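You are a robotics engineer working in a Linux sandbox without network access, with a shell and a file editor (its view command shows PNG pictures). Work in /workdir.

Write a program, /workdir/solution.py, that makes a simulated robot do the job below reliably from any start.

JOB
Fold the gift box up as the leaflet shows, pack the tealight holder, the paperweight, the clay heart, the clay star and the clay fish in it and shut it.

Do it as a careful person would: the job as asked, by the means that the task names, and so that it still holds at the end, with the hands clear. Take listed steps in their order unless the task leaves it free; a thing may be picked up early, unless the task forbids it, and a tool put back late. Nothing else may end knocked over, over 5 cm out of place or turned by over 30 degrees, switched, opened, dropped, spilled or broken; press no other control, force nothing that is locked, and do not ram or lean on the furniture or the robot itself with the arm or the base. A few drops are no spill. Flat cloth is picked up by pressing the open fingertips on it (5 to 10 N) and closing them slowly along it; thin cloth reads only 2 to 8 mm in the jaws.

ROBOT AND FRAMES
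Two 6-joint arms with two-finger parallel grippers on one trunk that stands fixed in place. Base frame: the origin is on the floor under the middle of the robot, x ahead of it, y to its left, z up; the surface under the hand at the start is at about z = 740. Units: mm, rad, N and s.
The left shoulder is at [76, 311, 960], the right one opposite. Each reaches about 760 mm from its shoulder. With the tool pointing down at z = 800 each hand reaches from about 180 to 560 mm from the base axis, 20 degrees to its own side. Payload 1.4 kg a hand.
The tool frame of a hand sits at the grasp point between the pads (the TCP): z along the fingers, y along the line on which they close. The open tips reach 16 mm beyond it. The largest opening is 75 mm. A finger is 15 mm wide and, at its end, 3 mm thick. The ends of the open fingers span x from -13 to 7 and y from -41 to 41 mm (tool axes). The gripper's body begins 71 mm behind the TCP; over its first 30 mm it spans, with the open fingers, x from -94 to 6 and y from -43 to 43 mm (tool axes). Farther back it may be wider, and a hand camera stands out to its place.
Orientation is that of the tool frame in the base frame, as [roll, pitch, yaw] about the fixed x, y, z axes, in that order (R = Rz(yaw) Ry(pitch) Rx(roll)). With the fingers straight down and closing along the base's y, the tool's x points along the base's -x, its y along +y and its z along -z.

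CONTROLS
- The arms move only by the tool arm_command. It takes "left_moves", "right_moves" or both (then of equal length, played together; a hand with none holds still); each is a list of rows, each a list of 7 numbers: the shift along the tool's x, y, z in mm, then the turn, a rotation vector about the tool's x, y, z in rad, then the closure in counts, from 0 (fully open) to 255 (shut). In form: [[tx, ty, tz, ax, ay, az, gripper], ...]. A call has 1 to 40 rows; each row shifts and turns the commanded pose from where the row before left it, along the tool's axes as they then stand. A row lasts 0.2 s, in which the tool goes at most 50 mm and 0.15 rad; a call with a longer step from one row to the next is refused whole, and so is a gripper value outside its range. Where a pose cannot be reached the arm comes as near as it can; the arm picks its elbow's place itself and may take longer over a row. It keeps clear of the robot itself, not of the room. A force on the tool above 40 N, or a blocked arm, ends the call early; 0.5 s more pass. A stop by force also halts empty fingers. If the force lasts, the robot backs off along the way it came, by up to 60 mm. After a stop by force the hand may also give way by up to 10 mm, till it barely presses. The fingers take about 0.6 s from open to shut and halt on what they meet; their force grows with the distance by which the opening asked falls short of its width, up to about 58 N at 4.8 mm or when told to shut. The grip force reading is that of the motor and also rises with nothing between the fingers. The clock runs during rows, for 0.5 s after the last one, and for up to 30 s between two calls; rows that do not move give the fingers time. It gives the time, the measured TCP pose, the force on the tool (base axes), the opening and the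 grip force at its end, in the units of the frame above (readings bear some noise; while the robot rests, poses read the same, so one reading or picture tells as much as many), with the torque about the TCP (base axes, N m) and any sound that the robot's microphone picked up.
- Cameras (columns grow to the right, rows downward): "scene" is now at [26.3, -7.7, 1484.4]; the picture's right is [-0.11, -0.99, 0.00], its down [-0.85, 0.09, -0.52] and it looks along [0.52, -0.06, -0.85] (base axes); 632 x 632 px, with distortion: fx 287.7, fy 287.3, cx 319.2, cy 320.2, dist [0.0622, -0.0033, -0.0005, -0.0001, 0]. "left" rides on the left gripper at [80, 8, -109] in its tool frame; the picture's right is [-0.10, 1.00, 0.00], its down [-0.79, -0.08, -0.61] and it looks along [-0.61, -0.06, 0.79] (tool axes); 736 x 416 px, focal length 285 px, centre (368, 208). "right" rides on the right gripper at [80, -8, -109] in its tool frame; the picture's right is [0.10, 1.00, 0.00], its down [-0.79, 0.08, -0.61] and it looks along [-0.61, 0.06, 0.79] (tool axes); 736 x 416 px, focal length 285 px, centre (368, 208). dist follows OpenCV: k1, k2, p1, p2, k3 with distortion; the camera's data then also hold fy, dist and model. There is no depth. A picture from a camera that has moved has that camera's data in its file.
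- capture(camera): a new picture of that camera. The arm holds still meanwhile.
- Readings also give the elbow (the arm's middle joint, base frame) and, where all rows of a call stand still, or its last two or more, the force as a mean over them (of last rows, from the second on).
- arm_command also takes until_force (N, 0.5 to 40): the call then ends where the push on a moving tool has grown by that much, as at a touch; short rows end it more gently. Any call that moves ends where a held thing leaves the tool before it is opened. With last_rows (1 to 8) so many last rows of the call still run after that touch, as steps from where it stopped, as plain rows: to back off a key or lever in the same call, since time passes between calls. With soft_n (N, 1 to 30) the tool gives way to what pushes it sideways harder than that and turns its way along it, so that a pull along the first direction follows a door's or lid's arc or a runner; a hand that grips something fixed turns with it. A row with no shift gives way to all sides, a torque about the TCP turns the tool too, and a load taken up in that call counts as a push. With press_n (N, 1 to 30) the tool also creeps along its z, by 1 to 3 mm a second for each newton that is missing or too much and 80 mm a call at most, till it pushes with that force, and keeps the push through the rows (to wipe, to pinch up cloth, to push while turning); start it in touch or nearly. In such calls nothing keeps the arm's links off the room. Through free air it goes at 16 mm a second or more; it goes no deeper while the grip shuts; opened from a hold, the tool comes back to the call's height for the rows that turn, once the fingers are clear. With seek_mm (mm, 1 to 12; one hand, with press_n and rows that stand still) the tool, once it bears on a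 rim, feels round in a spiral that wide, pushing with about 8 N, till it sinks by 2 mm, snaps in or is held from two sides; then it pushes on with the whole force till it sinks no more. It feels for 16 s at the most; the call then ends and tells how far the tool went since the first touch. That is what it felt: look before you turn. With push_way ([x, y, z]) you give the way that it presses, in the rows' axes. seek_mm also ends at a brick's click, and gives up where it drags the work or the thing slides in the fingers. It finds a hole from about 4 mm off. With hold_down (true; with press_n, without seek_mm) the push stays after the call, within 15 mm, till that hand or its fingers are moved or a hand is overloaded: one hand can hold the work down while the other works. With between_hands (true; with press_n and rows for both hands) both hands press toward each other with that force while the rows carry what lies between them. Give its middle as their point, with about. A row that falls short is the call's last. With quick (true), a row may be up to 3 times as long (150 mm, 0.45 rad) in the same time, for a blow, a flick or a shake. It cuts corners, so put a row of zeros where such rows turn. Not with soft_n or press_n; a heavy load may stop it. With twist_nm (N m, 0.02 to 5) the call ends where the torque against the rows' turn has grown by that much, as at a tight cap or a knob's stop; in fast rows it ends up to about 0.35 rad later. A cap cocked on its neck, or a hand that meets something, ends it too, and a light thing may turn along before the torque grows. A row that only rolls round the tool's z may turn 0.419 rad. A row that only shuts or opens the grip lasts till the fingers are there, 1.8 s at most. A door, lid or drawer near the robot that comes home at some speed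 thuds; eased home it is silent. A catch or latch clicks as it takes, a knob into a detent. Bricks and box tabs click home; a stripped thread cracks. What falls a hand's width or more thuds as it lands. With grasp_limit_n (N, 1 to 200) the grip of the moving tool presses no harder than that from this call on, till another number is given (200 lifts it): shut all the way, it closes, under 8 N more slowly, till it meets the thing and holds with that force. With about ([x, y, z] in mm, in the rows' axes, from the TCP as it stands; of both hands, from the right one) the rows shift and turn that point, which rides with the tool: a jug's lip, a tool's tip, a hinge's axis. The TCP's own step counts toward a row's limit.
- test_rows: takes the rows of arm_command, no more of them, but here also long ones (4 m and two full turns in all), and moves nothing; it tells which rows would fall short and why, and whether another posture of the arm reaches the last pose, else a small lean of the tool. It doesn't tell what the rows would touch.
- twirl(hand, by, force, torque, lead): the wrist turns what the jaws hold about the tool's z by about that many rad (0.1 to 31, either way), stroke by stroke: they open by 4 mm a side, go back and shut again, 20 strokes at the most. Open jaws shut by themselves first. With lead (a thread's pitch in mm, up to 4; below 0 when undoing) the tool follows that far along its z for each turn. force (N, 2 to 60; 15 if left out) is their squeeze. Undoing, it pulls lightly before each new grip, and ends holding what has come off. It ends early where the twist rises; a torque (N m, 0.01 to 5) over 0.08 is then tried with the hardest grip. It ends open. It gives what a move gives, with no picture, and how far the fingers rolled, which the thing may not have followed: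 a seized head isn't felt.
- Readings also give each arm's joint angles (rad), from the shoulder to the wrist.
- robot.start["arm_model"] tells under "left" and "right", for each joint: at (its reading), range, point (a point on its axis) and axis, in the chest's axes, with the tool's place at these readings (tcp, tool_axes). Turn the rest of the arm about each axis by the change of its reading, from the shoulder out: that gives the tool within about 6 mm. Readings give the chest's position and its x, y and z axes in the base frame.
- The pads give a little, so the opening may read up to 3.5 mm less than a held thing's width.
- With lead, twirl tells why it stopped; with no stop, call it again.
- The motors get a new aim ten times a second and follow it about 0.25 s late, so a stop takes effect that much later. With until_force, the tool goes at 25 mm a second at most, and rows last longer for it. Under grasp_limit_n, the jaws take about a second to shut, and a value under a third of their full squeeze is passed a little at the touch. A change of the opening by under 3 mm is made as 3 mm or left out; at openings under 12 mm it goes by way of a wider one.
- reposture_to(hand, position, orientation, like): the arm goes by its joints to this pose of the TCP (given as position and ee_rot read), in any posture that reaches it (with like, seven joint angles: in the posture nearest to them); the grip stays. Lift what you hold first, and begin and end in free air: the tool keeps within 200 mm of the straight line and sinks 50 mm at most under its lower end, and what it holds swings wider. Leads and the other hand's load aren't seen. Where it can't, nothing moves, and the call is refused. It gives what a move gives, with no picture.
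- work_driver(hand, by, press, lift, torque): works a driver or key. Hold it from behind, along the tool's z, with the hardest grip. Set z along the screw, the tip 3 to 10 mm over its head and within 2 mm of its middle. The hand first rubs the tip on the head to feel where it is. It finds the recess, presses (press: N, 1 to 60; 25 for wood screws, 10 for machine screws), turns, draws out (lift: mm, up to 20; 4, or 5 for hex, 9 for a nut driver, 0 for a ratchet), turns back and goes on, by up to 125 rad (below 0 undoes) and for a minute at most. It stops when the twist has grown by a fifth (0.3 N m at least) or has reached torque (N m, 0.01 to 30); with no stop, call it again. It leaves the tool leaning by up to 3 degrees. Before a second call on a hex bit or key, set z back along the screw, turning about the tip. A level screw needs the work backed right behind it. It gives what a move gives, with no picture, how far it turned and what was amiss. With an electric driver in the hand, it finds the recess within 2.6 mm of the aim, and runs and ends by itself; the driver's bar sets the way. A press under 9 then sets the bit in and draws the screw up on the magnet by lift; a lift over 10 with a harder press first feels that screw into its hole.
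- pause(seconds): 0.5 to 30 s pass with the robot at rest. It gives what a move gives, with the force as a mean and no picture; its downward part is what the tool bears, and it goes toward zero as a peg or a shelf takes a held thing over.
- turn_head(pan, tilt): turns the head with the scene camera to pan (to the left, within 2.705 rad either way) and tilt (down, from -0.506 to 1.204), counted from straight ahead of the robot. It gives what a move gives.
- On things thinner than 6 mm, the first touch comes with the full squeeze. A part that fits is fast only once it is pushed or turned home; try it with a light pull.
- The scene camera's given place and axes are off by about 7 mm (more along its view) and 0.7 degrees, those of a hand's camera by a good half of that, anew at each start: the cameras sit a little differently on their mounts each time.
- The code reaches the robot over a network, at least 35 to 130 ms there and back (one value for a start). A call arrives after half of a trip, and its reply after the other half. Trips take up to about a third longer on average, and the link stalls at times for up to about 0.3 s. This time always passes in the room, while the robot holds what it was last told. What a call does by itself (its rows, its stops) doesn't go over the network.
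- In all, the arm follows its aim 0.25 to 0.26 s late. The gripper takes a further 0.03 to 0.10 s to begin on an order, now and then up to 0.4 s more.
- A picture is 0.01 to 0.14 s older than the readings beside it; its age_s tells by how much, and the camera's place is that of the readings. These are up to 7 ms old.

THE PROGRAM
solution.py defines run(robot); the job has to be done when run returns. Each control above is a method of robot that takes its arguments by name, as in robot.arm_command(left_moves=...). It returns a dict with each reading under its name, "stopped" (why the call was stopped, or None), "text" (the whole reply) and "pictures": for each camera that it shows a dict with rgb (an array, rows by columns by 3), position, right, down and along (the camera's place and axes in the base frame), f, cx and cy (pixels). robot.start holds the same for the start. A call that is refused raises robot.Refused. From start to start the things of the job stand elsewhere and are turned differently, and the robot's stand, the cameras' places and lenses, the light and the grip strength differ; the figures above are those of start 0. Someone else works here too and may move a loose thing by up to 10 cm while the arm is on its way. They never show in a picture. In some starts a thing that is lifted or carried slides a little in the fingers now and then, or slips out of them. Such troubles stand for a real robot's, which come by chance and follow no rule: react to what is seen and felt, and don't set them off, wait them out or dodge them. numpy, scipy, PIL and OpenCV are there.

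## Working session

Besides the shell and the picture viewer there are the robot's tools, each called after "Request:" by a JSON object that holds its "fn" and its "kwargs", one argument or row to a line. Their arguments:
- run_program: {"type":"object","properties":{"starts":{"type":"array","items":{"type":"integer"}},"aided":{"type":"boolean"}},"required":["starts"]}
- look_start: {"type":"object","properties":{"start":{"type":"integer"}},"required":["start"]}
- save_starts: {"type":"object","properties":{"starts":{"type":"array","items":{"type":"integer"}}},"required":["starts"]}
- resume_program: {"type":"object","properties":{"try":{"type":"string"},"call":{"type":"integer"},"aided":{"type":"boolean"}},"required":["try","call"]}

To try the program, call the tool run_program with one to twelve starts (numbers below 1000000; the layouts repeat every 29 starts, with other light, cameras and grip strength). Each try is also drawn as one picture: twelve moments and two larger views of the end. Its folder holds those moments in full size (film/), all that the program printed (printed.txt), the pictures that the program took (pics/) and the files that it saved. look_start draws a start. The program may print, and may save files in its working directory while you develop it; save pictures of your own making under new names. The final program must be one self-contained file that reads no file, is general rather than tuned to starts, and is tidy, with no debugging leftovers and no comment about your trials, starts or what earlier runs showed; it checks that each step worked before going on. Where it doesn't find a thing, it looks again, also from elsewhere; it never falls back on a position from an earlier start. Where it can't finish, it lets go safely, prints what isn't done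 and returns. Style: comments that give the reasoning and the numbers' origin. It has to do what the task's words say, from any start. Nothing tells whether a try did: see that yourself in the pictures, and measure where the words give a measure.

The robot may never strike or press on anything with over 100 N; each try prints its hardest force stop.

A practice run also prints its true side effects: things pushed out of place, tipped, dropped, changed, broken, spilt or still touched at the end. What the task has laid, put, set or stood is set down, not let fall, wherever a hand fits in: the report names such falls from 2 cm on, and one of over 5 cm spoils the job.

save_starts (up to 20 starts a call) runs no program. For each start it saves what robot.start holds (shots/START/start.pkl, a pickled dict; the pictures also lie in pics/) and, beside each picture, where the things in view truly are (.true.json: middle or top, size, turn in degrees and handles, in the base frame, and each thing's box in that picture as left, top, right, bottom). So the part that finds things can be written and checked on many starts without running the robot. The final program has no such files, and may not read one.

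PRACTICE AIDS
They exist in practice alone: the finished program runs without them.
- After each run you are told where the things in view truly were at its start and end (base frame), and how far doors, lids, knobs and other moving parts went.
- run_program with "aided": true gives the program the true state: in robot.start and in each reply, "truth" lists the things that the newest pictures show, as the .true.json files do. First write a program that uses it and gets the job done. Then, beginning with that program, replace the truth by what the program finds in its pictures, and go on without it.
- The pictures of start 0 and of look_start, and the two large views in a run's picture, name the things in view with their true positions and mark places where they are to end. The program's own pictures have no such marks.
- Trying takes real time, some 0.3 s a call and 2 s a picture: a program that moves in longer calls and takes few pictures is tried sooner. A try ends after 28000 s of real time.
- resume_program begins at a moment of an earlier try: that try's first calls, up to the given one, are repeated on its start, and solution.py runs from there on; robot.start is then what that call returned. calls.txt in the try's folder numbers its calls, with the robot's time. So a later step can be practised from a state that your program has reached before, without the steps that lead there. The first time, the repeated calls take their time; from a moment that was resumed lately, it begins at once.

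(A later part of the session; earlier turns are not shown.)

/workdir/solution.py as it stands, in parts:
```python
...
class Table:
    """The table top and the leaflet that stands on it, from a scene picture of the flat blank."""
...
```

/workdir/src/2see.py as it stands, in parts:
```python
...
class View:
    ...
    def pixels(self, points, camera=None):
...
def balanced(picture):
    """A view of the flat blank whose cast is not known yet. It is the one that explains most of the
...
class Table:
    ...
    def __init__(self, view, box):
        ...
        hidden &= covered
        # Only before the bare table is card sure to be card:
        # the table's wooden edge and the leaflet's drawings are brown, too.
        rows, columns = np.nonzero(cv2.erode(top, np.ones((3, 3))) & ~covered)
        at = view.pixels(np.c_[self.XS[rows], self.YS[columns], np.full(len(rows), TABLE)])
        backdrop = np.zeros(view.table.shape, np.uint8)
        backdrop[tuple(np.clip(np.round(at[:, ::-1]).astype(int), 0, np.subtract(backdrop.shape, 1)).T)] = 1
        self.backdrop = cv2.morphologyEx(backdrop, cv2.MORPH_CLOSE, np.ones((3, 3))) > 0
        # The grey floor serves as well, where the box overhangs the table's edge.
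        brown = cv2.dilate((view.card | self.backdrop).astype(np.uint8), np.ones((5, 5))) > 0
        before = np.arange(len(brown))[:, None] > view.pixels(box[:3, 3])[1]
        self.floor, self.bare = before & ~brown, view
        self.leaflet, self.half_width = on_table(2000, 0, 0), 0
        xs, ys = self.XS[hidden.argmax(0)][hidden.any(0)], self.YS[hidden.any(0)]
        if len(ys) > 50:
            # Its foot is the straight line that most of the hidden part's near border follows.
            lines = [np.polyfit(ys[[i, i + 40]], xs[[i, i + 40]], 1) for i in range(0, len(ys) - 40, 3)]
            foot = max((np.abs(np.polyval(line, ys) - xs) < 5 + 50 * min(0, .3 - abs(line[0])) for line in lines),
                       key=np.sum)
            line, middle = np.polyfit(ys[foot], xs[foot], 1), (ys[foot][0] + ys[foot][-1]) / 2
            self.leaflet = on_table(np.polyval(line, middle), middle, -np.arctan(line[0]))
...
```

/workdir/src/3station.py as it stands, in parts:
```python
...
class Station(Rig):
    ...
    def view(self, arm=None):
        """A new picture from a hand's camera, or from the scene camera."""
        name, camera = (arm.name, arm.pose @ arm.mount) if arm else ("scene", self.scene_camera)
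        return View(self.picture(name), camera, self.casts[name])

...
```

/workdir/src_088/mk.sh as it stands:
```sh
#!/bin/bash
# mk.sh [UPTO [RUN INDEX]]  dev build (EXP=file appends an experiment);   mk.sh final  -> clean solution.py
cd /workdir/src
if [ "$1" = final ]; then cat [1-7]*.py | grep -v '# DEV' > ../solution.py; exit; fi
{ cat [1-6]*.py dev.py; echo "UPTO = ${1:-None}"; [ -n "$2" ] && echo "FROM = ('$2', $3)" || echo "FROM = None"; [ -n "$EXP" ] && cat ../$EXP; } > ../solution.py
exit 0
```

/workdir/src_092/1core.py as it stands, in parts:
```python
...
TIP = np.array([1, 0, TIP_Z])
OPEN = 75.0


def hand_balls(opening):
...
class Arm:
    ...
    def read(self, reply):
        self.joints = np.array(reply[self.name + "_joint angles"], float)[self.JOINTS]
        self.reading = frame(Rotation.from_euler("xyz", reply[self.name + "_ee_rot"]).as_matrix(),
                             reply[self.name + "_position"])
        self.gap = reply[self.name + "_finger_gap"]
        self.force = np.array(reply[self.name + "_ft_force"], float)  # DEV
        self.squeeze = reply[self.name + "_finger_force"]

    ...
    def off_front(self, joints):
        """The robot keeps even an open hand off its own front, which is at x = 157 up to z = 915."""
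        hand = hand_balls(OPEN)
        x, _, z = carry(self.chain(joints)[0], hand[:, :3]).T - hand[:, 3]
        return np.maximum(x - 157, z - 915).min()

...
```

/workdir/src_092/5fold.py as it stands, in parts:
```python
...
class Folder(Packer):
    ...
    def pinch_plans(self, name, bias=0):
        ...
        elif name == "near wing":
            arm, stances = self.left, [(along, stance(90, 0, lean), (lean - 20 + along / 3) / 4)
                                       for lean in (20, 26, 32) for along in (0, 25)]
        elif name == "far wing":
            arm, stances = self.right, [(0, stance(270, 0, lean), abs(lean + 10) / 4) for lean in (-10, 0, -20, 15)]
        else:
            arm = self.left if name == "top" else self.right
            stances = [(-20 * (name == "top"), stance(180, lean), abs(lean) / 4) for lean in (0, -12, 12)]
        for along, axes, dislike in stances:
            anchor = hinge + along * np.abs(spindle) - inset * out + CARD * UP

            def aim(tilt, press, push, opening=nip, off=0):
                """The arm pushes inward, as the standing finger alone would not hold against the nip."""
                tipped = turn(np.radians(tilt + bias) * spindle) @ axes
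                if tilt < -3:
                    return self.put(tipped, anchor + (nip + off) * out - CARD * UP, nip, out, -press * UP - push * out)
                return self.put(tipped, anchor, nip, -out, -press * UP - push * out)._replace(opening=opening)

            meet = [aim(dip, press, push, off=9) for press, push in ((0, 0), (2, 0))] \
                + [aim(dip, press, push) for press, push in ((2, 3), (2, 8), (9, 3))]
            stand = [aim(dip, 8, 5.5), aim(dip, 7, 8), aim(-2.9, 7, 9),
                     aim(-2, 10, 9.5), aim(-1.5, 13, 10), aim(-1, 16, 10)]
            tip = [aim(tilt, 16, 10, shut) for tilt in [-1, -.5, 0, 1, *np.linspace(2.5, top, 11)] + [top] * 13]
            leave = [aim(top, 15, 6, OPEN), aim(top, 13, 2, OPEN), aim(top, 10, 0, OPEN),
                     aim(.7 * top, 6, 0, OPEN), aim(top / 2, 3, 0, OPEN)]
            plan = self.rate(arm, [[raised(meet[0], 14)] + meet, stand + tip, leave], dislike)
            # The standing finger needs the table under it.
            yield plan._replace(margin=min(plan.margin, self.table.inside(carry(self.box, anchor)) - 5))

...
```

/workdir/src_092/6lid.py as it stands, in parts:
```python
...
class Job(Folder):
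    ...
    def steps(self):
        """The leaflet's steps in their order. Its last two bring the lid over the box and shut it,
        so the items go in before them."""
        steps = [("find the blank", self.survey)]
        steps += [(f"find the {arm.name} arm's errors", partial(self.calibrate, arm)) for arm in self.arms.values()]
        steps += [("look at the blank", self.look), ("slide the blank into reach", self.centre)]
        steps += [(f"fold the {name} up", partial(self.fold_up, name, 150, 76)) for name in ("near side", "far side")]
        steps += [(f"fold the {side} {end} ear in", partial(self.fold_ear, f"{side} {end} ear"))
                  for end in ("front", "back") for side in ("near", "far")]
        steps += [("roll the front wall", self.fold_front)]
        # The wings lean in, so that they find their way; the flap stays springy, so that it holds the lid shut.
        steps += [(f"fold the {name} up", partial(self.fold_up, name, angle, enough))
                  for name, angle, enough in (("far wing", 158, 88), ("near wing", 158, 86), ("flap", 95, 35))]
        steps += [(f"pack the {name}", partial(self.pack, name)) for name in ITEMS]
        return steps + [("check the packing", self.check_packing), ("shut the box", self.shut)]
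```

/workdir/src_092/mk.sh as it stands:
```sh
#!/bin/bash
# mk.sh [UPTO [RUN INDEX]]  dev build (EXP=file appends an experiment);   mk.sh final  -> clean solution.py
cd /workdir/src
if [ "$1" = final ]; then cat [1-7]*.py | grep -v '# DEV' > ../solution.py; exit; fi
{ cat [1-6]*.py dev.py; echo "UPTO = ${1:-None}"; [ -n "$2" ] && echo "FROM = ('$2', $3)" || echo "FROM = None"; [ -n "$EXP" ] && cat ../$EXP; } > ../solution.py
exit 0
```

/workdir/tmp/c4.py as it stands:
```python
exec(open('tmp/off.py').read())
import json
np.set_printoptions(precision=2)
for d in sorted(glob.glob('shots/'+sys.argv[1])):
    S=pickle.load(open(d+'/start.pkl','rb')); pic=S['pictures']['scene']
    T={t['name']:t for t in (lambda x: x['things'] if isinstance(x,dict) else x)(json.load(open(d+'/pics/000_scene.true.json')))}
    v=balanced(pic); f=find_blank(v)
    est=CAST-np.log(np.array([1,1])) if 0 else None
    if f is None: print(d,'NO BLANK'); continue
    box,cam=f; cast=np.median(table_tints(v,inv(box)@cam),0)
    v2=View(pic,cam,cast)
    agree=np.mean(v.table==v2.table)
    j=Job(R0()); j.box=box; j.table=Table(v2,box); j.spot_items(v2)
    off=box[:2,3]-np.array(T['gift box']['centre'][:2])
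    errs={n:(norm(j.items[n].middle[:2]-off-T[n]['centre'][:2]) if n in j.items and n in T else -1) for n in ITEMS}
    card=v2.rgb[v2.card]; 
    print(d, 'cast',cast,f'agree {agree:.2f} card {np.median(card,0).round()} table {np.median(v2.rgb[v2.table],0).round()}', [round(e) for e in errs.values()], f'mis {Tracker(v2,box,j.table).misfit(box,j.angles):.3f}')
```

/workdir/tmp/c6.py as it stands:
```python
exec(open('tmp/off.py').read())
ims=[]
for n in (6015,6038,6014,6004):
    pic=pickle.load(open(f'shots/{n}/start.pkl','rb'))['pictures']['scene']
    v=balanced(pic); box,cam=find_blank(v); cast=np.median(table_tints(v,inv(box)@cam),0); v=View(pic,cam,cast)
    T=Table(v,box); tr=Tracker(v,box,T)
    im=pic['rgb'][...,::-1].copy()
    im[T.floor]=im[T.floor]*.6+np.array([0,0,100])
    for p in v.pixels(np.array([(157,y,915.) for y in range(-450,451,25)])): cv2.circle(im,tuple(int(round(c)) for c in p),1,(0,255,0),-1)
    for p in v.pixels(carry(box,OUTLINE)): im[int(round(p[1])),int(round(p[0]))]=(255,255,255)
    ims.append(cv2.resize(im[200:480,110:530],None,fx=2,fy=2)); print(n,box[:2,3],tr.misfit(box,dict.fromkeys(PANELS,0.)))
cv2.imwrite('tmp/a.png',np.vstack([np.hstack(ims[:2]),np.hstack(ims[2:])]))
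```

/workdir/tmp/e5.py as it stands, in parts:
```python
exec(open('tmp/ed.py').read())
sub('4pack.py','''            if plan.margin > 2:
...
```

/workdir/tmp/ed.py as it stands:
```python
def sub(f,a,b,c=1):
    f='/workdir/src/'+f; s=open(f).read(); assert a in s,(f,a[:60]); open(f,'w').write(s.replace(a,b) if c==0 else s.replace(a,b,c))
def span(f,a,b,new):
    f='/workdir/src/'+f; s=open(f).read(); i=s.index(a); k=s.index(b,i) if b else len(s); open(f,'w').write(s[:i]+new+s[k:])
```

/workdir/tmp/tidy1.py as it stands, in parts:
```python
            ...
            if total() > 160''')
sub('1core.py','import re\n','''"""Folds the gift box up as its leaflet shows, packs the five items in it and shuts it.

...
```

View /workdir/tmp/a.png

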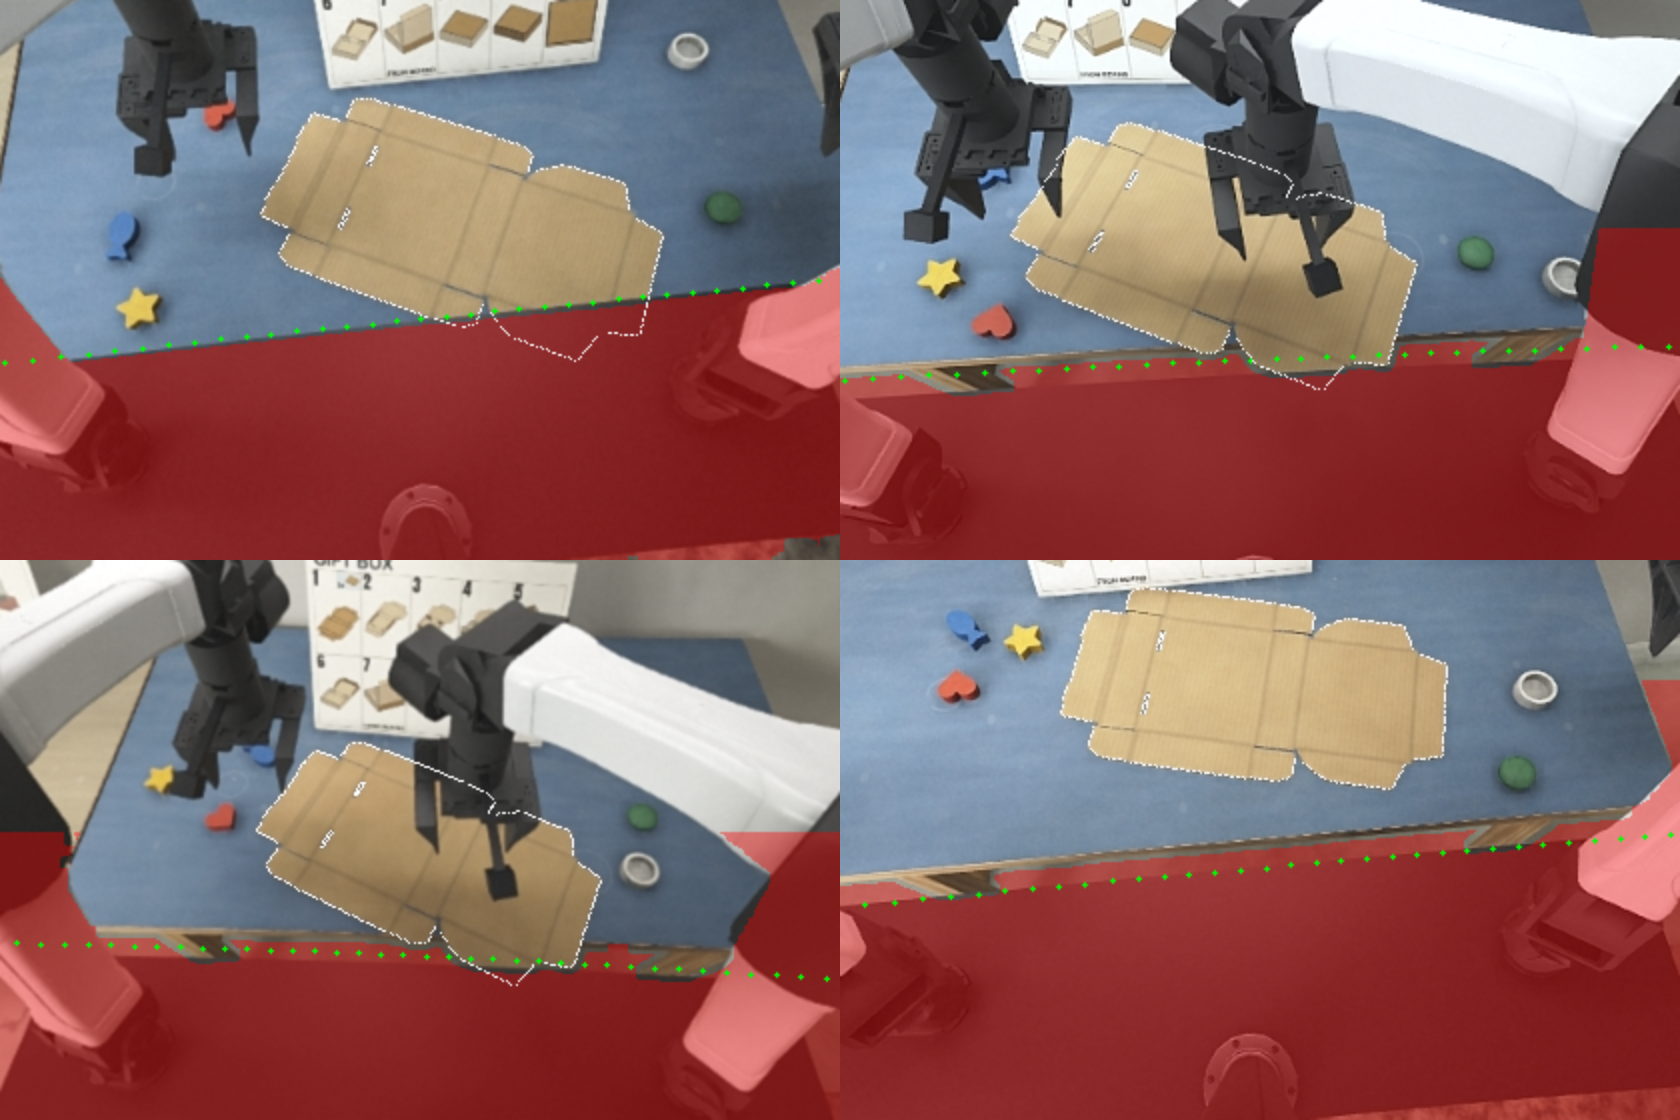

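```bash
cd /workdir; cat > tmp/e.py <<'E'
exec(open('tmp/ed.py').read())
sub('1core.py','''OPEN = 75.0
''','''OPEN = 75.0
SHELF_X, SHELF_Z = 157, 915      # the upper front edge of the shelf that the arms stand on
''')
sub('1core.py','''keeps even an open hand off its own front, which is at x = 157 up to z = 915."""''','''keeps even an open hand off its own front."""''')
sub('1core.py','np.maximum(x - 157, z - 915)','np.maximum(x - SHELF_X, z - SHELF_Z)')
span('2see.py','        # The grey floor serves','        self.leaflet, self.half_width = on','''        # The grey floor serves as well, where the box overhangs the table's edge; the robot's shelf hides both.
        brown = cv2.dilate((view.card | self.backdrop).astype(np.uint8), np.ones((5, 5))) > 0
        shelf = view.pixels(np.array([(SHELF_X, y, SHELF_Z) for y in range(450, -451, -150)]))
        rows, columns = np.indices(brown.shape)
        self.floor = ~brown & (rows > view.pixels(box[:3, 3])[1]) & (rows < np.interp(columns, *shelf.T))
        self.bare = view
''')
E
python3 tmp/e.py; python3 tmp/c6.py; python3 tmp/c4.py '50*' | cut -c1-140; python3 tmp/c4.py '[0-9]' | cut -c1-140;  python3 tmp/c4.py '[12][0-9]' | cut -c1-140
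```

```text
6015 [368.4 -30.4] 0.0
6038 [395.8 112.2] 0.005698938818289008
6014 [397.9  74.8] 0.007886034088018317
6004 [490.4  26.3] 0.0
shots/5001 cast [-0.15  0.12] agree 1.00 card [167. 140.  96.] table [ 92. 109. 124.] [-1, 2, 3, 4, 2] mis 0.001
shots/5002 cast [-0.15  0.15] agree 1.00 card [185. 155. 115.] table [112. 133. 155.] [2, 1, 1, 3, 3] mis 0.000
shots/5003 cast [-0.16  0.1 ] agree 1.00 card [202. 178. 127.] table [119. 141. 157.] [3, 4, 2, 5, 2] mis 0.000
shots/5004 cast [-0.12  0.09] agree 1.00 card [198. 165. 116.] table [105. 121. 134.] [-1, 3, 3, -1, 1] mis 0.001
shots/5005 cast [-0.15  0.13] agree 1.00 card [183. 152. 108.] table [ 95. 112. 130.] [-1, 3, 5, 6, 3] mis 0.000
shots/5006 cast [-0.14  0.11] agree 1.00 card [192. 159. 111.] table [ 99. 115. 131.] [-1, 2, 0, 3, 2] mis 0.001
shots/5007 cast [-0.16  0.16] agree 1.00 card [189. 162. 122.] table [101. 121. 144.] [-1, 4, 3, 6, -1] mis 0.002
shots/5008 cast [-0.13  0.13] agree 1.00 card [176. 147. 107.] table [123. 140. 160.] [-1, 5, 2, -1, 8] mis 0.004
shots/5009 cast [-0.14  0.13] agree 1.00 card [202. 170. 123.] table [104. 121. 141.] [2, 3, 2, 5, -1] mis 0.000
shots/5010 cast [-0.13  0.16] agree 1.00 card [164. 136. 100.] table [ 93. 108. 131.] [-1, 3, 2, 3, 1] mis 0.003
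shots/5011 cast [-0.13  0.11] agree 1.00 card [193. 163. 117.] table [114. 133. 150.] [0, 0, 1, 3, 2] mis 0.000
shots/5012 cast [-0.1   0.12] agree 1.00 card [206. 167. 119.] table [107. 119. 136.] [2, 2, 3, 5, 4] mis 0.001
shots/5013 cast [-0.12  0.09] agree 1.00 card [217. 182. 130.] table [125. 143. 158.] [1, 3, 2, 2, 1] mis 0.000
shots/5014 cast [-0.13  0.12] agree 1.00 card [174. 144. 102.] table [ 97. 112. 127.] [1, 5, 3, -1, 2] mis 0.003
shots/5015 cast [-0.13  0.09] agree 1.00 card [200. 166. 115.] table [100. 116. 129.] [-1, 4, 1, 13, 3] mis 0.001
shots/5016 cast [-0.15  0.16] agree 1.00 card [159. 134.  98.] table [ 97. 115. 137.] [2, 2, 1, -1, 2] mis 0.003
shots/5017 cast [-0.14  0.12] agree 1.00 card [175. 148. 107.] table [113. 131. 149.] [-1, 2, -1, -1, -1] mis 0.004
shots/5018 cast [-0.13  0.1 ] agree 1.00 card [188. 156. 113.] table [128. 147. 166.] [2, 5, 4, 6, 4] mis 0.001
shots/5019 cast [-0.19  0.18] agree 1.00 card [195. 173. 134.] table [104. 129. 157.] [1, 1, 1, 3, 3] mis 0.000
shots/5020 cast [-0.09  0.09] agree 1.00 card [201. 163. 115.] table [110. 122. 134.] [-1, 1, 1, 3, 2] mis 0.001
shots/0 cast [-0.16  0.15] agree 1.00 card [180. 156. 118.] table [119. 142. 167.] [4, 7, 6, 6, 4] mis 0.002
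shots/1 cast [-0.13  0.08] agree 1.00 card [201. 168. 114.] table [121. 139. 152.] [18, 4, 5, 2, -1] mis 0.002
shots/2 cast [-0.13  0.09] agree 1.00 card [189. 156. 106.] table [ 99. 114. 127.] [2, 2, 0, 3, 3] mis 0.000
shots/3 cast [-0.12  0.09] agree 1.00 card [169. 140.  96.] table [ 86. 100. 112.] [-1, 7, 6, 8, 2] mis 0.001
shots/4 NO BLANK
shots/5 cast [-0.13  0.1 ] agree 1.00 card [185. 154. 104.] table [113. 130. 144.] [4, 3, 4, 1, 4] mis 0.002
shots/6 cast [-0.15  0.12] agree 1.00 card [200. 170. 119.] table [146. 170. 189.] [8, 7, 2, 2, 4] mis 0.007
shots/7 cast [-0.15  0.12] agree 1.00 card [241. 207. 149.] table [125. 148. 170.] [6, 4, 3, 5, 5] mis 0.000
shots/8 cast [-0.13  0.13] agree 1.00 card [191. 159. 115.] table [118. 136. 155.] [0, 2, 2, 3, 2] mis 0.000
shots/9 cast [-0.16  0.16] agree 1.00 card [178. 153. 114.] table [108. 130. 153.] [1, 2, -1, 4, 2] mis 0.002
shots/10 NO BLANK
shots/11 cast [-0.11  0.15] agree 1.00 card [194. 159. 116.] table [ 95. 107. 127.] [-1, 2, 4, 5, 4] mis 0.000
shots/12 cast [-0.11  0.09] agree 1.00 card [189. 152. 102.] table [130. 146. 159.] [6, 9, 8, 15, 6] mis 0.000
shots/13 cast [-0.16  0.11] agree 1.00 card [178. 151. 105.] table [101. 121. 136.] [-1, 7, 6, 5, 5] mis 0.002
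shots/14 cast [-0.18  0.18] agree 1.00 card [192. 169. 131.] table [105. 128. 154.] [15, 1, 2, 7, -1] mis 0.002
shots/15 cast [-0.08  0.07] agree 1.00 card [222. 180. 124.] table [133. 144. 155.] [3, 5, 3, 5, 2] mis 0.000
shots/16 cast [-0.15  0.1 ] agree 1.00 card [230. 194. 135.] table [119. 139. 155.] [3, 8, 7, 2, 6] mis 0.000
shots/17 cast [-0.13  0.11] agree 1.00 card [154. 126.  86.] table [101. 116. 130.] [-1, 851, -1, 3, 1] mis 0.005
shots/18 cast [-0.11  0.1 ] agree 1.00 card [174. 144. 102.] table [112. 126. 141.] [2, -1, 3, 4, 2] mis 0.001
shots/19 cast [-0.17  0.12] agree 1.00 card [187. 160. 114.] table [127. 149. 167.] [-1, 1, 2, -1, -1] mis 0.004
shots/20 cast [-0.12  0.13] agree 1.00 card [187. 154. 113.] table [106. 121. 138.] [-1, 3, 2, -1, 3] mis 0.003
shots/21 cast [-0.16  0.13] agree 1.00 card [169. 144. 103.] table [ 85. 102. 118.] [2, 3, 1, 3, -1] mis 0.000
shots/22 cast [-0.15  0.16] agree 1.00 card [181. 153. 112.] table [ 99. 118. 142.] [-1, 2, 2, 4, 2] mis 0.003
shots/23 cast [-0.13  0.13] agree 1.00 card [188. 157. 117.] table [134. 155. 179.] [4, 14, 3, 3, 3] mis 0.001
shots/24 cast [-0.17  0.24] agree 1.00 card [175. 153. 125.] table [ 94. 113. 146.] [3, 1, 2, 4, 3] mis 0.000
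shots/25 cast [-0.16  0.11] agree 1.00 card [179. 151. 106.] table [ 98. 116. 133.] [-1, 3, 4, 6, 5] mis 0.001
shots/26 cast [-0.16  0.12] agree 1.00 card [189. 162. 116.] table [109. 131. 149.] [0, 3, 2, -1, 2] mis 0.002
shots/27 cast [-0.14  0.16] agree 1.00 card [176. 152. 118.] table [121. 140. 165.] [1, -1, -1, 3, 3] mis 0.004
shots/28 cast [-0.2   0.16] agree 1.00 card [188. 167. 125.] table [100. 125. 149.] [2, 2, 2, 4, 3] mis 0.000
```

```bash
cd /workdir; dev/s 092; dev/s 088; dev/s 085; dev/s 084
```

```text
start333 1378s/1812r looks 6:3 10:2 12:3 13:3 20:0 21:2 | 11:leftx3 DONE call 535 real 2045
start348 1405s/1881r looks 4:4 13:4 20:0 21:2 | 11:left DONE call 543 real 2123
start350 1403s/1796r looks 6:3 13:3 19:2 20:0 21:2 | 11:leftx2 DONE call 549 real 2023
start352 1494s/1999r looks 4:4 6:3 10:4 13:4 17:2 20:0 21:2 | 11:leftx2 DONE call 611 real 2214
start356 4s/7r looks  | FAILED Trouble("the left hand's camera does not make out the blank")
start358 1326s/1745r looks 4:2 13:3 16:2 20:0 21:2 | DONE call 518 real 1935
start361 1563s/1995r looks 4:3 6:4 10:3 13:3 20:0 21:2 | 11:left DONE call 597 real 2216
start367 1235s/1556r looks 20:1 21:2 | 11:left DONE call 494 real 1779
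start368 1352s/1747r looks 4:2 12:4 15:2 20:0 21:2 | 11:left 12:T[stopped in row 12 (right hand): the arm ] DONE call 520 real 1929
start372 1351s/1769r looks 4:3 5:3 6:3 20:0 21:2 | 11:leftx2 DONE call 539 real 1994
start375 1386s/1846r looks 4:4 6:4 13:3 20:0 21:2 | 11:left DONE call 562 real 2064
start392 1634s/2216r looks 4:2 6:6 11:6 13:3 15:4 19:2 20:1 21:3 | 11:leftx2 19:T[the jaws did not get the clay star] DONE call 640 real 2480
start348 1563s/2197r looks 4:5 5:7 20:0 21:2 | 4:T[the jaws did not get the clay star] 11:left DONE call 604 real 2416
start352 1667s/2301r looks 4:4 5:5 6:3 10:4 13:5 17:2 20:0 21:2 | 11:left DONE call 661 real 2495
start353 1375s/1940r looks 4:2 13:5 15:2 20:0 21:2 | DONE call 555 real 2150
start358 1387s/1975r looks 4:2 5:4 16:2 20:0 21:2 | 11:leftx2 DONE call 532 real 2191
start360 1411s/1919r looks 4:2 11:6 13:4 20:0 21:2 | 11:left DONE call 553 real 2122
start363 1563s/2179r looks 4:3 5:3 6:8 15:4 20:0 21:6 | 11:leftx2 15:T[the jaws did not get the clay fish] FAILED Trouble('could not shut the lid')
start364 1436s/2029r looks 4:2 10:2 11:6 13:4 18:2 20:0 21:2 | 11:leftx3 DONE call 567 real 2231
start367 1414s/1957r looks 5:5 7:2 20:0 21:2 | 7:T[stopped in row 10 (right hand): the forc] 11:left DONE call 547 real 2155
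start368 1412s/1994r looks 4:2 5:5 15:2 20:0 21:6 | 11:left 21:left 21:T[the flap does not go in] 21:left 21:T[the flap does not go in] 21:missx280 FAILED Trouble('could not shut the lid')
start370 1362s/1869r looks 11:6 13:4 19:3 20:0 21:2 | 11:left DONE call 538 real 2090
start375 1459s/2009r looks 4:4 5:5 6:3 13:3 20:0 21:2 | 11:leftx2 11:err-3.2,0.1,1.0 DONE call 590 real 2209
start392 1674s/2265r looks 4:3 5:5 6:4 12:3 15:7 20:0 21:2 | 11:leftx3 DONE call 604 real 2459
start322 1498s/1875r looks 4:3 6:5 11:6 13:4 | 11:left DONE call 583 real 2059
start323 1462s/1835r looks 4:4 6:4 10:3 13:3 14:3 17:2 | 11:leftx2 11:err-5.2,1.5,0.5 DONE call 574 real 2022
start334 1642s/2034r looks 4:3 5:4 6:8 15:4 19:3 | 11:left 15:T[the jaws did not get the clay fish] 19:T[the jaws did not get the clay star] DONE call 617 real 2222
start338 1354s/1709r looks 5:4 13:3 | 11:leftx2 DONE call 502 real 1897
start339 1346s/1726r looks 4:2 5:3 6:3 15:2 | 11:left DONE call 512 real 1915
start340 1325s/1708r looks 4:2 5:3 6:3 | 11:leftx2 DONE call 503 real 1895
start342 1249s/1659r looks 4:3 5:3 | 11:leftx2 DONE call 490 real 1834
start343 1431s/1864r looks 4:3 6:5 13:4 | 11:leftx2 DONE call 546 real 2062
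start344 1373s/1798r looks 4:2 13:5 | 11:left DONE call 512 real 1999
start345 1341s/1702r looks 4:3 6:3 13:3 | 11:leftx2 DONE call 514 real 1884
start347 1307s/1641r looks 4:3 13:3 15:2 | 11:leftx2 15:left 15:T[stopped in row 8 (left hand): the held t] DONE call 511 real 1815
start363 1380s/1753r looks 4:3 6:4 13:3 15:4 19:6 | 11:left 15:T[the jaws did not get the clay fish] 19:T[the jaws did not get the clay star] 19:T[the clay star is no longer where it was] 19:T[the jaws did not get the clay star] 19:T[the clay star is no longer where it was]x2 19:T[the jaws did not get the clay star] FAILED Trouble('the clay star is not in the box')
start320 1225s/1549r looks 4:3 | 11:left DONE call 477 real 1717
start321 1355s/1649r looks 6:3 13:4 | 11:leftx2 DONE call 504 real 1814
start325 1328s/1659r looks 4:3 13:4 | 11:left DONE call 514 real 1826
start326 1254s/1522r looks 4:3 | 11:left DONE call 484 real 1687
start327 1326s/1638r looks 4:2 13:4 | 11:leftx2 DONE call 507 real 1807
start328 1388s/1711r looks 4:2 5:3 13:3 19:3 | 11:leftx3 19:T[the jaws did not get the clay star]x2 DONE call 520 real 1875
start330 1328s/1622r looks 4:4 6:3 | 11:left DONE call 512 real 1790
start332 1460s/1776r looks 4:4 5:3 13:5 | 11:left DONE call 568 real 1941
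start333 1493s/1806r looks 5:5 6:3 10:2 13:4 15:2 | 11:leftx4 11:err-3.6,-0.8,0.9 DONE call 564 real 1993
start334 1236s/1508r looks 4:3 5:4 6:4 12:3 15:6 | 11:left 12:T[a pose was out of reach] 12:T[stopped in row 36 (right hand): the arm ] 15:T[the clay fish is out of reach]x6 FAILED Trouble('the clay fish is not in the box')
start336 1234s/1504r looks 4:3 | DONE call 477 real 1666
start337 1345s/1660r looks 4:3 5:3 13:3 18:2 | 11:left 18:left 18:T[the item has slipped out of the jaws] DONE call 517 real 1830
```

```bash
cd /workdir; sed -n '/== 12/,/== 13/p' runs/092_start368/out.txt | cut -c1-220; sed -n 238,283p src/5fold.py
```

```text
== 12 fold the far wing up (call 297, 777 s, real 1046, near 23)
  plan right 38.2 20.0 [-0.1  0.2 -1. ] (25, array([ -45.6, -167.3,    4.7]))
    hold l miss [-1.8 -1.  -1.4] x [-4.6  1.3 14.2] gap 0.0 38.5    
    met r miss [0.8 0.8 0.4]  gap 54.0 0.4 tilt [-0.  -0.2  0. ] err [-1.3  0.1] 0.8  
 look 822 box [383.6   8.4] -1.4 err [-0.2 -0.2] 0.6 fit 0.000 fw=8(9.3) 
  plan right 26.7 19.0 [-0.2  0.5 -0.8] (30, array([ -46.1, -172.7,    5.5]))
    hold l miss [-2.1 -1.1 -1. ] x [-7.7  2.6 21.1] gap 0.0 39.0  fw=9.3   
  lead left 109 [  5.9  -0.1 -21. ] [-0.6 -0.5  0.9]
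  lead right 68 [-7.   0.2  0. ] [-0.5 -0.9 -0.1]
  !! 841.0 stopped in row 12 (right hand): the arm was blocked (hand on something outside); the commanded pose is now the measured one []
TROUBLE stopped in row 12 (right hand): the arm was blocked (hand on something outside); the commanded pose is now the measured one
 look 856 box [384.5   7. ] -1.8 err [-0.4 -0.6] 0.2 fit 0.000 fw=9(10.6) 
  plan right 38.6 20.0 [-0.1  0.2 -1. ] (26, array([ -45.6, -167.3,    4.7]))
    hold l miss [-2.8 -0.2 -1.6] x [-3.1 -0.5 14.8] gap 0.0 38.4    
    met r miss [2.1 0.1 0.2]  gap 54.0 1.3 tilt [-0.2 -0.4  0.3] err [-0.4 -0.6] 0.2  
 look 900 box [384.5   6.9] -1.9 err [-0.4 -0.7] 0.1 fit 0.000 fw=14(15.5) 
  plan right 28.5 19.0 [-0.2  0.5 -0.8] (30, array([ -46.1, -172.7,    5.5]))
    hold l miss [-3.1  0.1 -1.3] x [-5.7 -0.4 20.1] gap 0.0 38.8  fw=15.5   
    follow 34 gain 1.00 miss [-1.2 -0.  -0.1] slid 0.0 fw=48.7
    follow 31 gain 1.00 miss [-1.6 -0.  -1. ] slid -0.0 fw=57.9
    follow 28 gain 1.00 miss [ 0.5  0.  -2.5] slid 0.0 fw=70.5
    follow 26 gain 1.00 miss [ 0.3  0.  -2.7] slid 0.1 fw=76.3
    follow 25 gain 1.05 miss [-0.2 -0.  -2.7] slid 0.1 fw=78.9
    follow 24 gain 1.15 miss [ 0.4  0.  -3.4] slid 0.1 fw=84.3
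    follow 22 gain 1.25 miss [ 0.2  0.  -1.9] slid 0.1 fw=90.9
    follow 17 gain 1.30 miss [ 0.5  0.  -1.8] slid 0.1 fw=105.8
    follow 7 gain 1.20 miss [ 1.6  0.  -2. ] slid 0.1 fw=136.2
    follow 0 gain 0.85 miss [ 2.8  0.  -0.4] slid 0.1 fw=159.9
    dwelt r miss [ 2.8  1.  -0.5]  gap 34.4 0.3  err [-0.4 -0.7] 0.1  
 look 950 box [384.8   6.9] -2.0 err [-0.1 -0.8] 0.0 fit 0.000 fw=96(95.4) 
== 13 fold the near wing up (call 346, 950 s, real 1236, near 26)
                opening = np.interp(a, [40, 80], [OPEN, 34])
                if a < 90:
                    fold.append(aim(length * c + s, length * s - 14, opening, force * (.5 * c * UP - out)))
                else:
                    fold.append(aim(radius * c + s, radius * s - c, opening, force * (c * UP - s * out)))
            end = length * np.cos(np.radians(.55 * angle)) + 10
            leave = [aim(min(-12, end - 26), length - 8, 34), aim(end, length - 5, 34), aim(end, length + 25, 34)]
            yield self.rate(arm, [lift, fold, leave], dislike)

    def follow(self, arm, holder, aims, out):
        """Pushes a panel through close-set Aims. The aim keeps a little ahead of where the fingertip has got to,
        and the push grows or eases by how it keeps up. An aim far ahead would draw it down toward the crease."""
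        def tip(pose, opening):
            return carry(pose, tip_of(pose[:3, :3], out, opening))

        across, held = np.outer(out, out) + np.outer(UP, UP), carry(holder.pose, TIP)
        tips, at, gain, aside, stuck = np.array([tip(aim.pose, aim.opening) for aim in aims]), 0, 1.0, np.zeros(3), 0
        while at < len(aims) - 2 and stuck < 6:
            ahead = min(at + 4, len(aims) - 1)
            # The holding finger tells how far the box has slid.
            slid = (carry(holder.pose, TIP) - held) @ out * out
            aim = Aim(frame(origin=slid) @ aims[ahead].pose, aims[ahead].opening, gain * aims[at + 1].push)
            self.move(arm, pushing(aim, aside), 8)
            misses = (tips + slid - tip(arm.pose, arm.gap)) @ across
            now = norm(misses, axis=1).argmin()
            log(f"    follow {len(aims) - 1 - now} gain {gain:.2f} miss {misses[now] @ self.box[:3, :3]} slid {slid @ out:.1f}", changes(self))  # DEV
            gain = np.clip(gain + .05 * (ahead - now - 1), .6, 1.5)
            aside = np.clip(aside + .12 * misses[now], -2.5, 2.5)
            at, stuck = max(at, now), 0 if now > at else stuck + 1

    def arc(self, name, angle, dwell):
        arm, holder, (lift, fold, leave) = self.begin(lambda: self.arc_plans(name, angle), *hold_for(name))
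        self.move(arm, lift[1:], 10)
        self.follow(arm, holder, fold, self.box[:3, :3] @ PANELS[name].out)
        self.wait(dwell)
        note(self, "dwelt", arm, fold[-1])  # DEV
        self.move(arm, leave, 14)
        self.let_go(holder)

    def bend_of(self, name):
        return self.angles[name] + self.angles["inner"] * (name == "top")

    def lift_edge(self, name):
        """Pinches a panel until its edge is up. A flat one reads up to 3 degrees, and a finger needs 6;
        more under the wall top and the near wing, where it has to lean."""
        guesses = [dict.fromkeys(("top", "inner") if name == "top" else (name,), angle)
```

```bash
cd /workdir; for r in 092_start392 088_start363 085_start334 092_start375 092_start361; do echo "### $r"; sed -n '/== 6/,/== 7/p' runs/$r/out.txt | grep -v follow | cut -c1-150 | grep -v "hold "; done
```

```text
### 092_start392
== 6 fold the far side up (call 131, 307 s, real 410, near 41)
  plan left -28.9 -38.0 [-0.1 -0.5 -0.9]
 look 334 box [377.   12.4] -0.4 err [-1.4 -0.5] 0.6 fit 0.000 
  plan left 8.6 -0.4 [-0.1 -0.5 -0.9] (30, array([-41.1, -22.3,   5.5]))
    met l miss [13.2 -2.  -8.4]  gap 62.1 0.1 tilt [-0.6 -3.3 -0.7] err [-1.4 -0.5] 0.6  
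 look 370 box [377.2  12.4] -0.4 err [-1.2 -0.5] 0.6 fit 0.000 fs=2() 
  plan left 0.7 -8.4 [-0.1 -0.5 -0.9]
 look 397 box [370.6  10.8] -0.5 err [-0.8 -0.1] 0.5 fit 0.000 
  plan left 7.8 -1.3 [-0.1 -0.5 -0.9] (30, array([-21.1, -52.3,   5.5]))
    met l miss [14.9 -1.9 -8.5]  gap 62.1 0.0 tilt [-0.2 -3.6 -0.6] err [-0.8 -0.1] 0.5  
 look 434 box [371.5  10.7] -0.5 err [-0.9 -0.2] 0.5 fit 0.000 fs=-1() 
  plan left 16.9 7.8 [-0.1 -0.5 -0.9] (30, array([-19.8, -25. ,   4.4]))
    met l miss [-1.1 -3.1 -3.5]  gap 62.1 0.6 tilt [-0.5  0.2 -0.3] err [-0.9 -0.2] 0.5  
 look 474 box [371.8  10.6] -0.5 err [-0.6 -0.2] 0.5 fit 0.000 fs=7() 
  plan left 17.4 16.1 [-0.  -0.4 -0.9] (30, array([-27.9, -50.4,   4.8]))
    dwelt l miss [-5.7 -4.2 -4. ]  gap 33.9 3.6  err [ 0.4 -1.2] -0.5  
 look 531 box [371.   11.6] 0.2 err [-0.4 -0.2] 0.2 fit 0.000 fs=84() 
== 7 fold the near front ear in (call 210, 531 s, real 714, near 29)
### 088_start363
== 6 fold the far side up (call 150, 366 s, real 539, near 41)
  plan left -38.1 -47.2 [-0.1 -0.5 -0.9]
  lead left 91 [ -4.9  -1.1 -12. ] [ 5.6  4.1 11.4]
  lead left 89 [ -5.3  -1.7 -10.7] [ 3.7  2.6 10.5]
  lead left 86 [-5.5 -2.  -9.6] [3.5 3.1 9.8]
  lead left 84 [-5.6 -2.2 -9. ] [ 3.1  2.7 10.5]
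 look 393 box [386.   12.8] -1.0 err [-0.7  0.9] -0.0 fit 0.000 
  plan left -10.6 -19.7 [-0.1 -0.5 -0.9]
  lead left 90 [ -4.9  -0.9 -12. ] [ 5.2  2.9 10.7]
  lead left 88 [ -5.2  -1.2 -10.7] [7.  3.4 8.9]
  lead left 85 [-5.3 -1.4 -9.6] [ 5.   2.9 10.5]
 look 421 box [382.2  11.7] -0.6 err [-0.5  0.8] 0.4 fit 0.000 
  plan left 6.3 -2.7 [-0.1 -0.5 -0.9] (30, array([-41.1, -22.3,   5.5]))
    met l miss [11.4 -1.7 -7.7]  gap 61.4 0.0 tilt [-0.6 -2.7 -0.5] err [-0.5  0.8] -0.6  
 look 458 box [382.4  11.7] -0.6 err [-0.3  0.8] -0.6 fit 0.000 fs=0() 
  plan left -27.5 -36.6 [-0.1 -0.5 -0.9]
  lead left 89 [ -5.2  -1.2 -11.3] [6.9 2.8 9.8]
  lead left 88 [ -5.4  -1.7 -10.2] [ 5.2  3.3 11.8]
  lead left 84 [-5.6 -2.  -9.2] [ 4.2  2.4 10. ]
 look 484 box [378.1  10.2] -0.7 err [-0.6  1.3] 0.3 fit 0.000 
  plan left 2.5 -6.5 [-0.1 -0.5 -0.9]
  lead left 85 [ -5.   -0.4 -10. ] [2.4 0.1 8.5]
 look 512 box [375.7  10.2] -0.5 err [-1.   1.3] -0.5 fit 0.000 
  plan left 6.3 -2.8 [-0.1 -0.5 -0.9] (30, array([-21.1, -52.3,   5.5]))
    met l miss [10.1 -1.6 -7.5]  gap 61.4 0.0 tilt [-0.3 -2.2 -0.4] err [-1.   0.3] -0.5  
 look 548 box [376.2  10.1] -0.4 err [-0.5  1.2] -0.4 fit 0.000 fs=-1() 
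  plan left 16.3 7.3 [-0.1 -0.5 -0.9] (30, array([-19.8, -25. ,   4.4]))
    met l miss [-0.4  0.4 -3.4]  gap 62.1 0.0 tilt [-0.1  0.5 -0.3] err [-0.5  0.2] -0.4  
 look 588 box [376.5  10.2] -0.4 err [-0.2  0.3] -0.4 fit 0.000 fs=9() 
  plan left 25.0 16.0 [-0.  -0.5 -0.9] (30, array([-47.9, -20.4,   4.8]))
    dwelt l miss [-3.2  0.6 -4.1]  gap 34.2 2.1  ffe=-21.0 fbe=-21.0 err [-1.2 -0.7] -0.4  
 look 646 box [377.   11.4] -0.3 err [-0.7  0.5] -0.3 fit 0.000 fs=85() 
== 7 fold the near front ear in (call 255, 646 s, real 926, near 29)
### 085_start334
== 6 fold the far side up (call 147, 389 s, real 467, near 39)
  plan left -37.3 -46.3 [-0.1 -0.5 -0.9]
 look 416 box [399.2  12.3] -0.9 err [-0.5  0.3] 0.1 fit 0.000 
  plan left 1.3 -7.8 [-0.1 -0.5 -0.9]
 look 444 box [395.   11.4] -0.4 err [-0.7  0.4] -0.4 fit 0.000 
  plan left 8.0 -1.0 [-0.1 -0.5 -0.9] (29, array([-41.1, -22.3,   5.5]))
    met l miss [17.5 -2.6 -7.9]  gap 62.0 0.1 tilt [-0.5 -4.2 -0.6] err [-0.7  0.4] -0.4  
 look 480 box [395.   11.4] -0.3 err [-1.6  0.4] -0.3 fit 0.000 fs=1() 
  plan left 0.0 -9.1 [-0.1 -0.5 -0.9]
 look 507 box [391.2  10.9] -0.6 err [-1.4 -0.1] 0.4 fit 0.000 
  plan left 4.1 -5.0 [-0.1 -0.5 -0.9] (30, array([-21.1, -52.3,   5.5]))
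 look 536 box [387.5  10.3] -0.3 err [-1.2  0.3] -0.3 fit 0.000 
  plan left 8.6 -0.5 [-0.1 -0.5 -0.9] (30, array([-21.1, -52.3,   5.5]))
    met l miss [15.9 -3.  -7.8]  gap 61.8 0.1 tilt [-0.6 -3.4 -0.5] err [-1.2  0.3] -0.3  
 look 572 box [388.5  10.2] -0.4 err [-0.2  0.2] -0.4 fit 0.000 fs=-1() 
  plan left 17.3 8.2 [-0.1 -0.5 -0.9] (30, array([-19.8, -25. ,   4.4]))
    met l miss [-0.9 -3.6 -3.4]  gap 62.0 0.4 tilt [-0.4 -0.1 -0.2] err [-0.2  0.2] -0.4  
 look 611 box [388.7  10.3] -0.3 err [-1.   0.3] -0.3 fit 0.000 fs=7() 
  plan left 25.6 16.0 [-0.  -0.5 -0.9] (30, array([-47.9, -20.4,   4.8]))
    dwelt l miss [-4.6 -2.8 -4.4]  gap 34.3 2.7  err [-1.   0.3] -0.3  
 look 668 box [388.6  10.4] -0.1 err [-1.1  0.4] -0.1 fit 0.000 fs=85() 
== 7 fold the near front ear in (call 250, 668 s, real 823, near 29)
### 092_start375
== 6 fold the far side up (call 158, 354 s, real 472, near 11)
  plan left -64.5 -73.5 [-0.1 -0.5 -0.9]
 look 382 box [407.   11.1] -0.7 err [ 0.6 -0.2] 0.3 fit 0.000 
  plan left 10.4 1.3 [-0.1 -0.5 -0.9] (29, array([-41.1, -22.3,   5.5]))
    met l miss [ 0.7  0.2 -1. ]  gap 61.9 0.7 tilt [ 0.2 -0.7  0.2] err [ 0.6 -0.2] 0.3  
 look 422 box [407.2  11. ] -0.6 err [-0.3 -0.3] -0.6 fit 0.000 fs=8() 
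  plan left 24.0 16.0 [-0.  -0.5 -0.9] (30, array([-47.9, -20.4,   4.8]))
    dwelt l miss [-4.2  0.3 -4.2]  gap 34.0 2.4  err [-0.3 -0.3] -0.6  
 look 480 box [406.9  11.4] -0.4 err [-0.6  0.1] -0.4 fit 0.000 fs=76() 
  plan left 24.5 16.0 [-0.  -0.5 -0.9] (30, array([-50. , -22.6,   4.4]))
    dwelt l miss [-5.1 -1.4 -3.9]  gap 34.4 2.3  err [ 0.4 -0.9] -0.4  
 look 539 box [406.9  12.4] 0.5 err [0.4 0.2] 0.5 fit 0.000 fs=83() 
== 7 fold the near front ear in (call 230, 539 s, real 711, near 28)
### 092_start361
== 6 fold the far side up (call 137, 325 s, real 393, near 31)
  plan left 23.3 10.9 [-0.1 -0.5 -0.9] (30, array([-40.2, -25. ,   5.4]))
    met l miss [ 0.6 -1.  -0.9]  gap 62.1 1.2 tilt [-0.2  0.1  0.1] err [-0.6  0.6] -0.8  
 look 367 box [380.9  21. ] -2.5 err [-0.2  0.8] -0.5 fit 0.000 fs=8() 
  plan left 19.8 19.8 [-0.1 -0.4 -0.9] (30, array([-40.6, -57.7,   4.7]))
    dwelt l miss [-0.6 -2.1 -2.9]  gap 33.7 1.9  fs=145.0 ffe=-24.5 fbe=-24.4 err [-0.2 -1.2] -1.5  
 look 428 box [381.3  22.4] -1.7 err [-0.9  0.2] -0.7 fit 0.000 fs=75() 
  plan left 20.9 20.0 [-0.1 -0.4 -0.9] (30, array([-47.9, -20.9,   5.6]))
    dwelt l miss [-2.2 -2.5 -2.5]  gap 34.7 2.2  err [-0.9 -0.8] -0.7  
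 look 489 box [382.1  23.8] -1.2 err [-0.1  0.5] -0.2 fit 0.000 fs=72() 
  plan left 21.2 20.0 [-0.1 -0.4 -0.9] (30, array([-47.9, -20.9,   5.6]))
    dwelt l miss [-2.  -1.4 -2.9]  gap 34.7 1.1  err [-1.1 -0.5] -1.2  
 look 554 box [382.8  24.8] -0.7 err [-0.3  0.6] -0.7 fit 0.000 fs=85() 
== 7 fold the near front ear in (call 222, 554 s, real 686, near 34)
```

```bash
cd /workdir; cat > tmp/e.py <<'E'
exec(open('tmp/ed.py').read())
sub('5fold.py','''        for along, axes, dislike in stances:
            anchor = hinge''','''        # At the far side, a wrist that is tipped inward spares the stretched arm some mm.
        for (along, axes, dislike), spared in product(stances, (0, 1.5) if name == "far side" else (0,)):
            anchor = hinge''')
sub('5fold.py','np.radians(tilt + bias) * spindle','np.radians(tilt + bias + spared) * spindle')
sub('5fold.py','stand + tip, leave], dislike)','stand + tip, leave], dislike + 4 * spared)')
sub('6lid.py','''        steps += [("look at the blank", self.look), ("slide the blank into reach", self.centre)]
''','''        steps += [("look at the blank", self.look), ("slide the blank into reach", self.centre)]
''')
E
python3 tmp/e.py; src/mk.sh; python3 -c "import ast;ast.parse(open('solution.py').read())"; tail -3 solution.py
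```

```text
    pickle.dump(LOG, open('log.pkl', 'wb'))
UPTO = None
FROM = None
```

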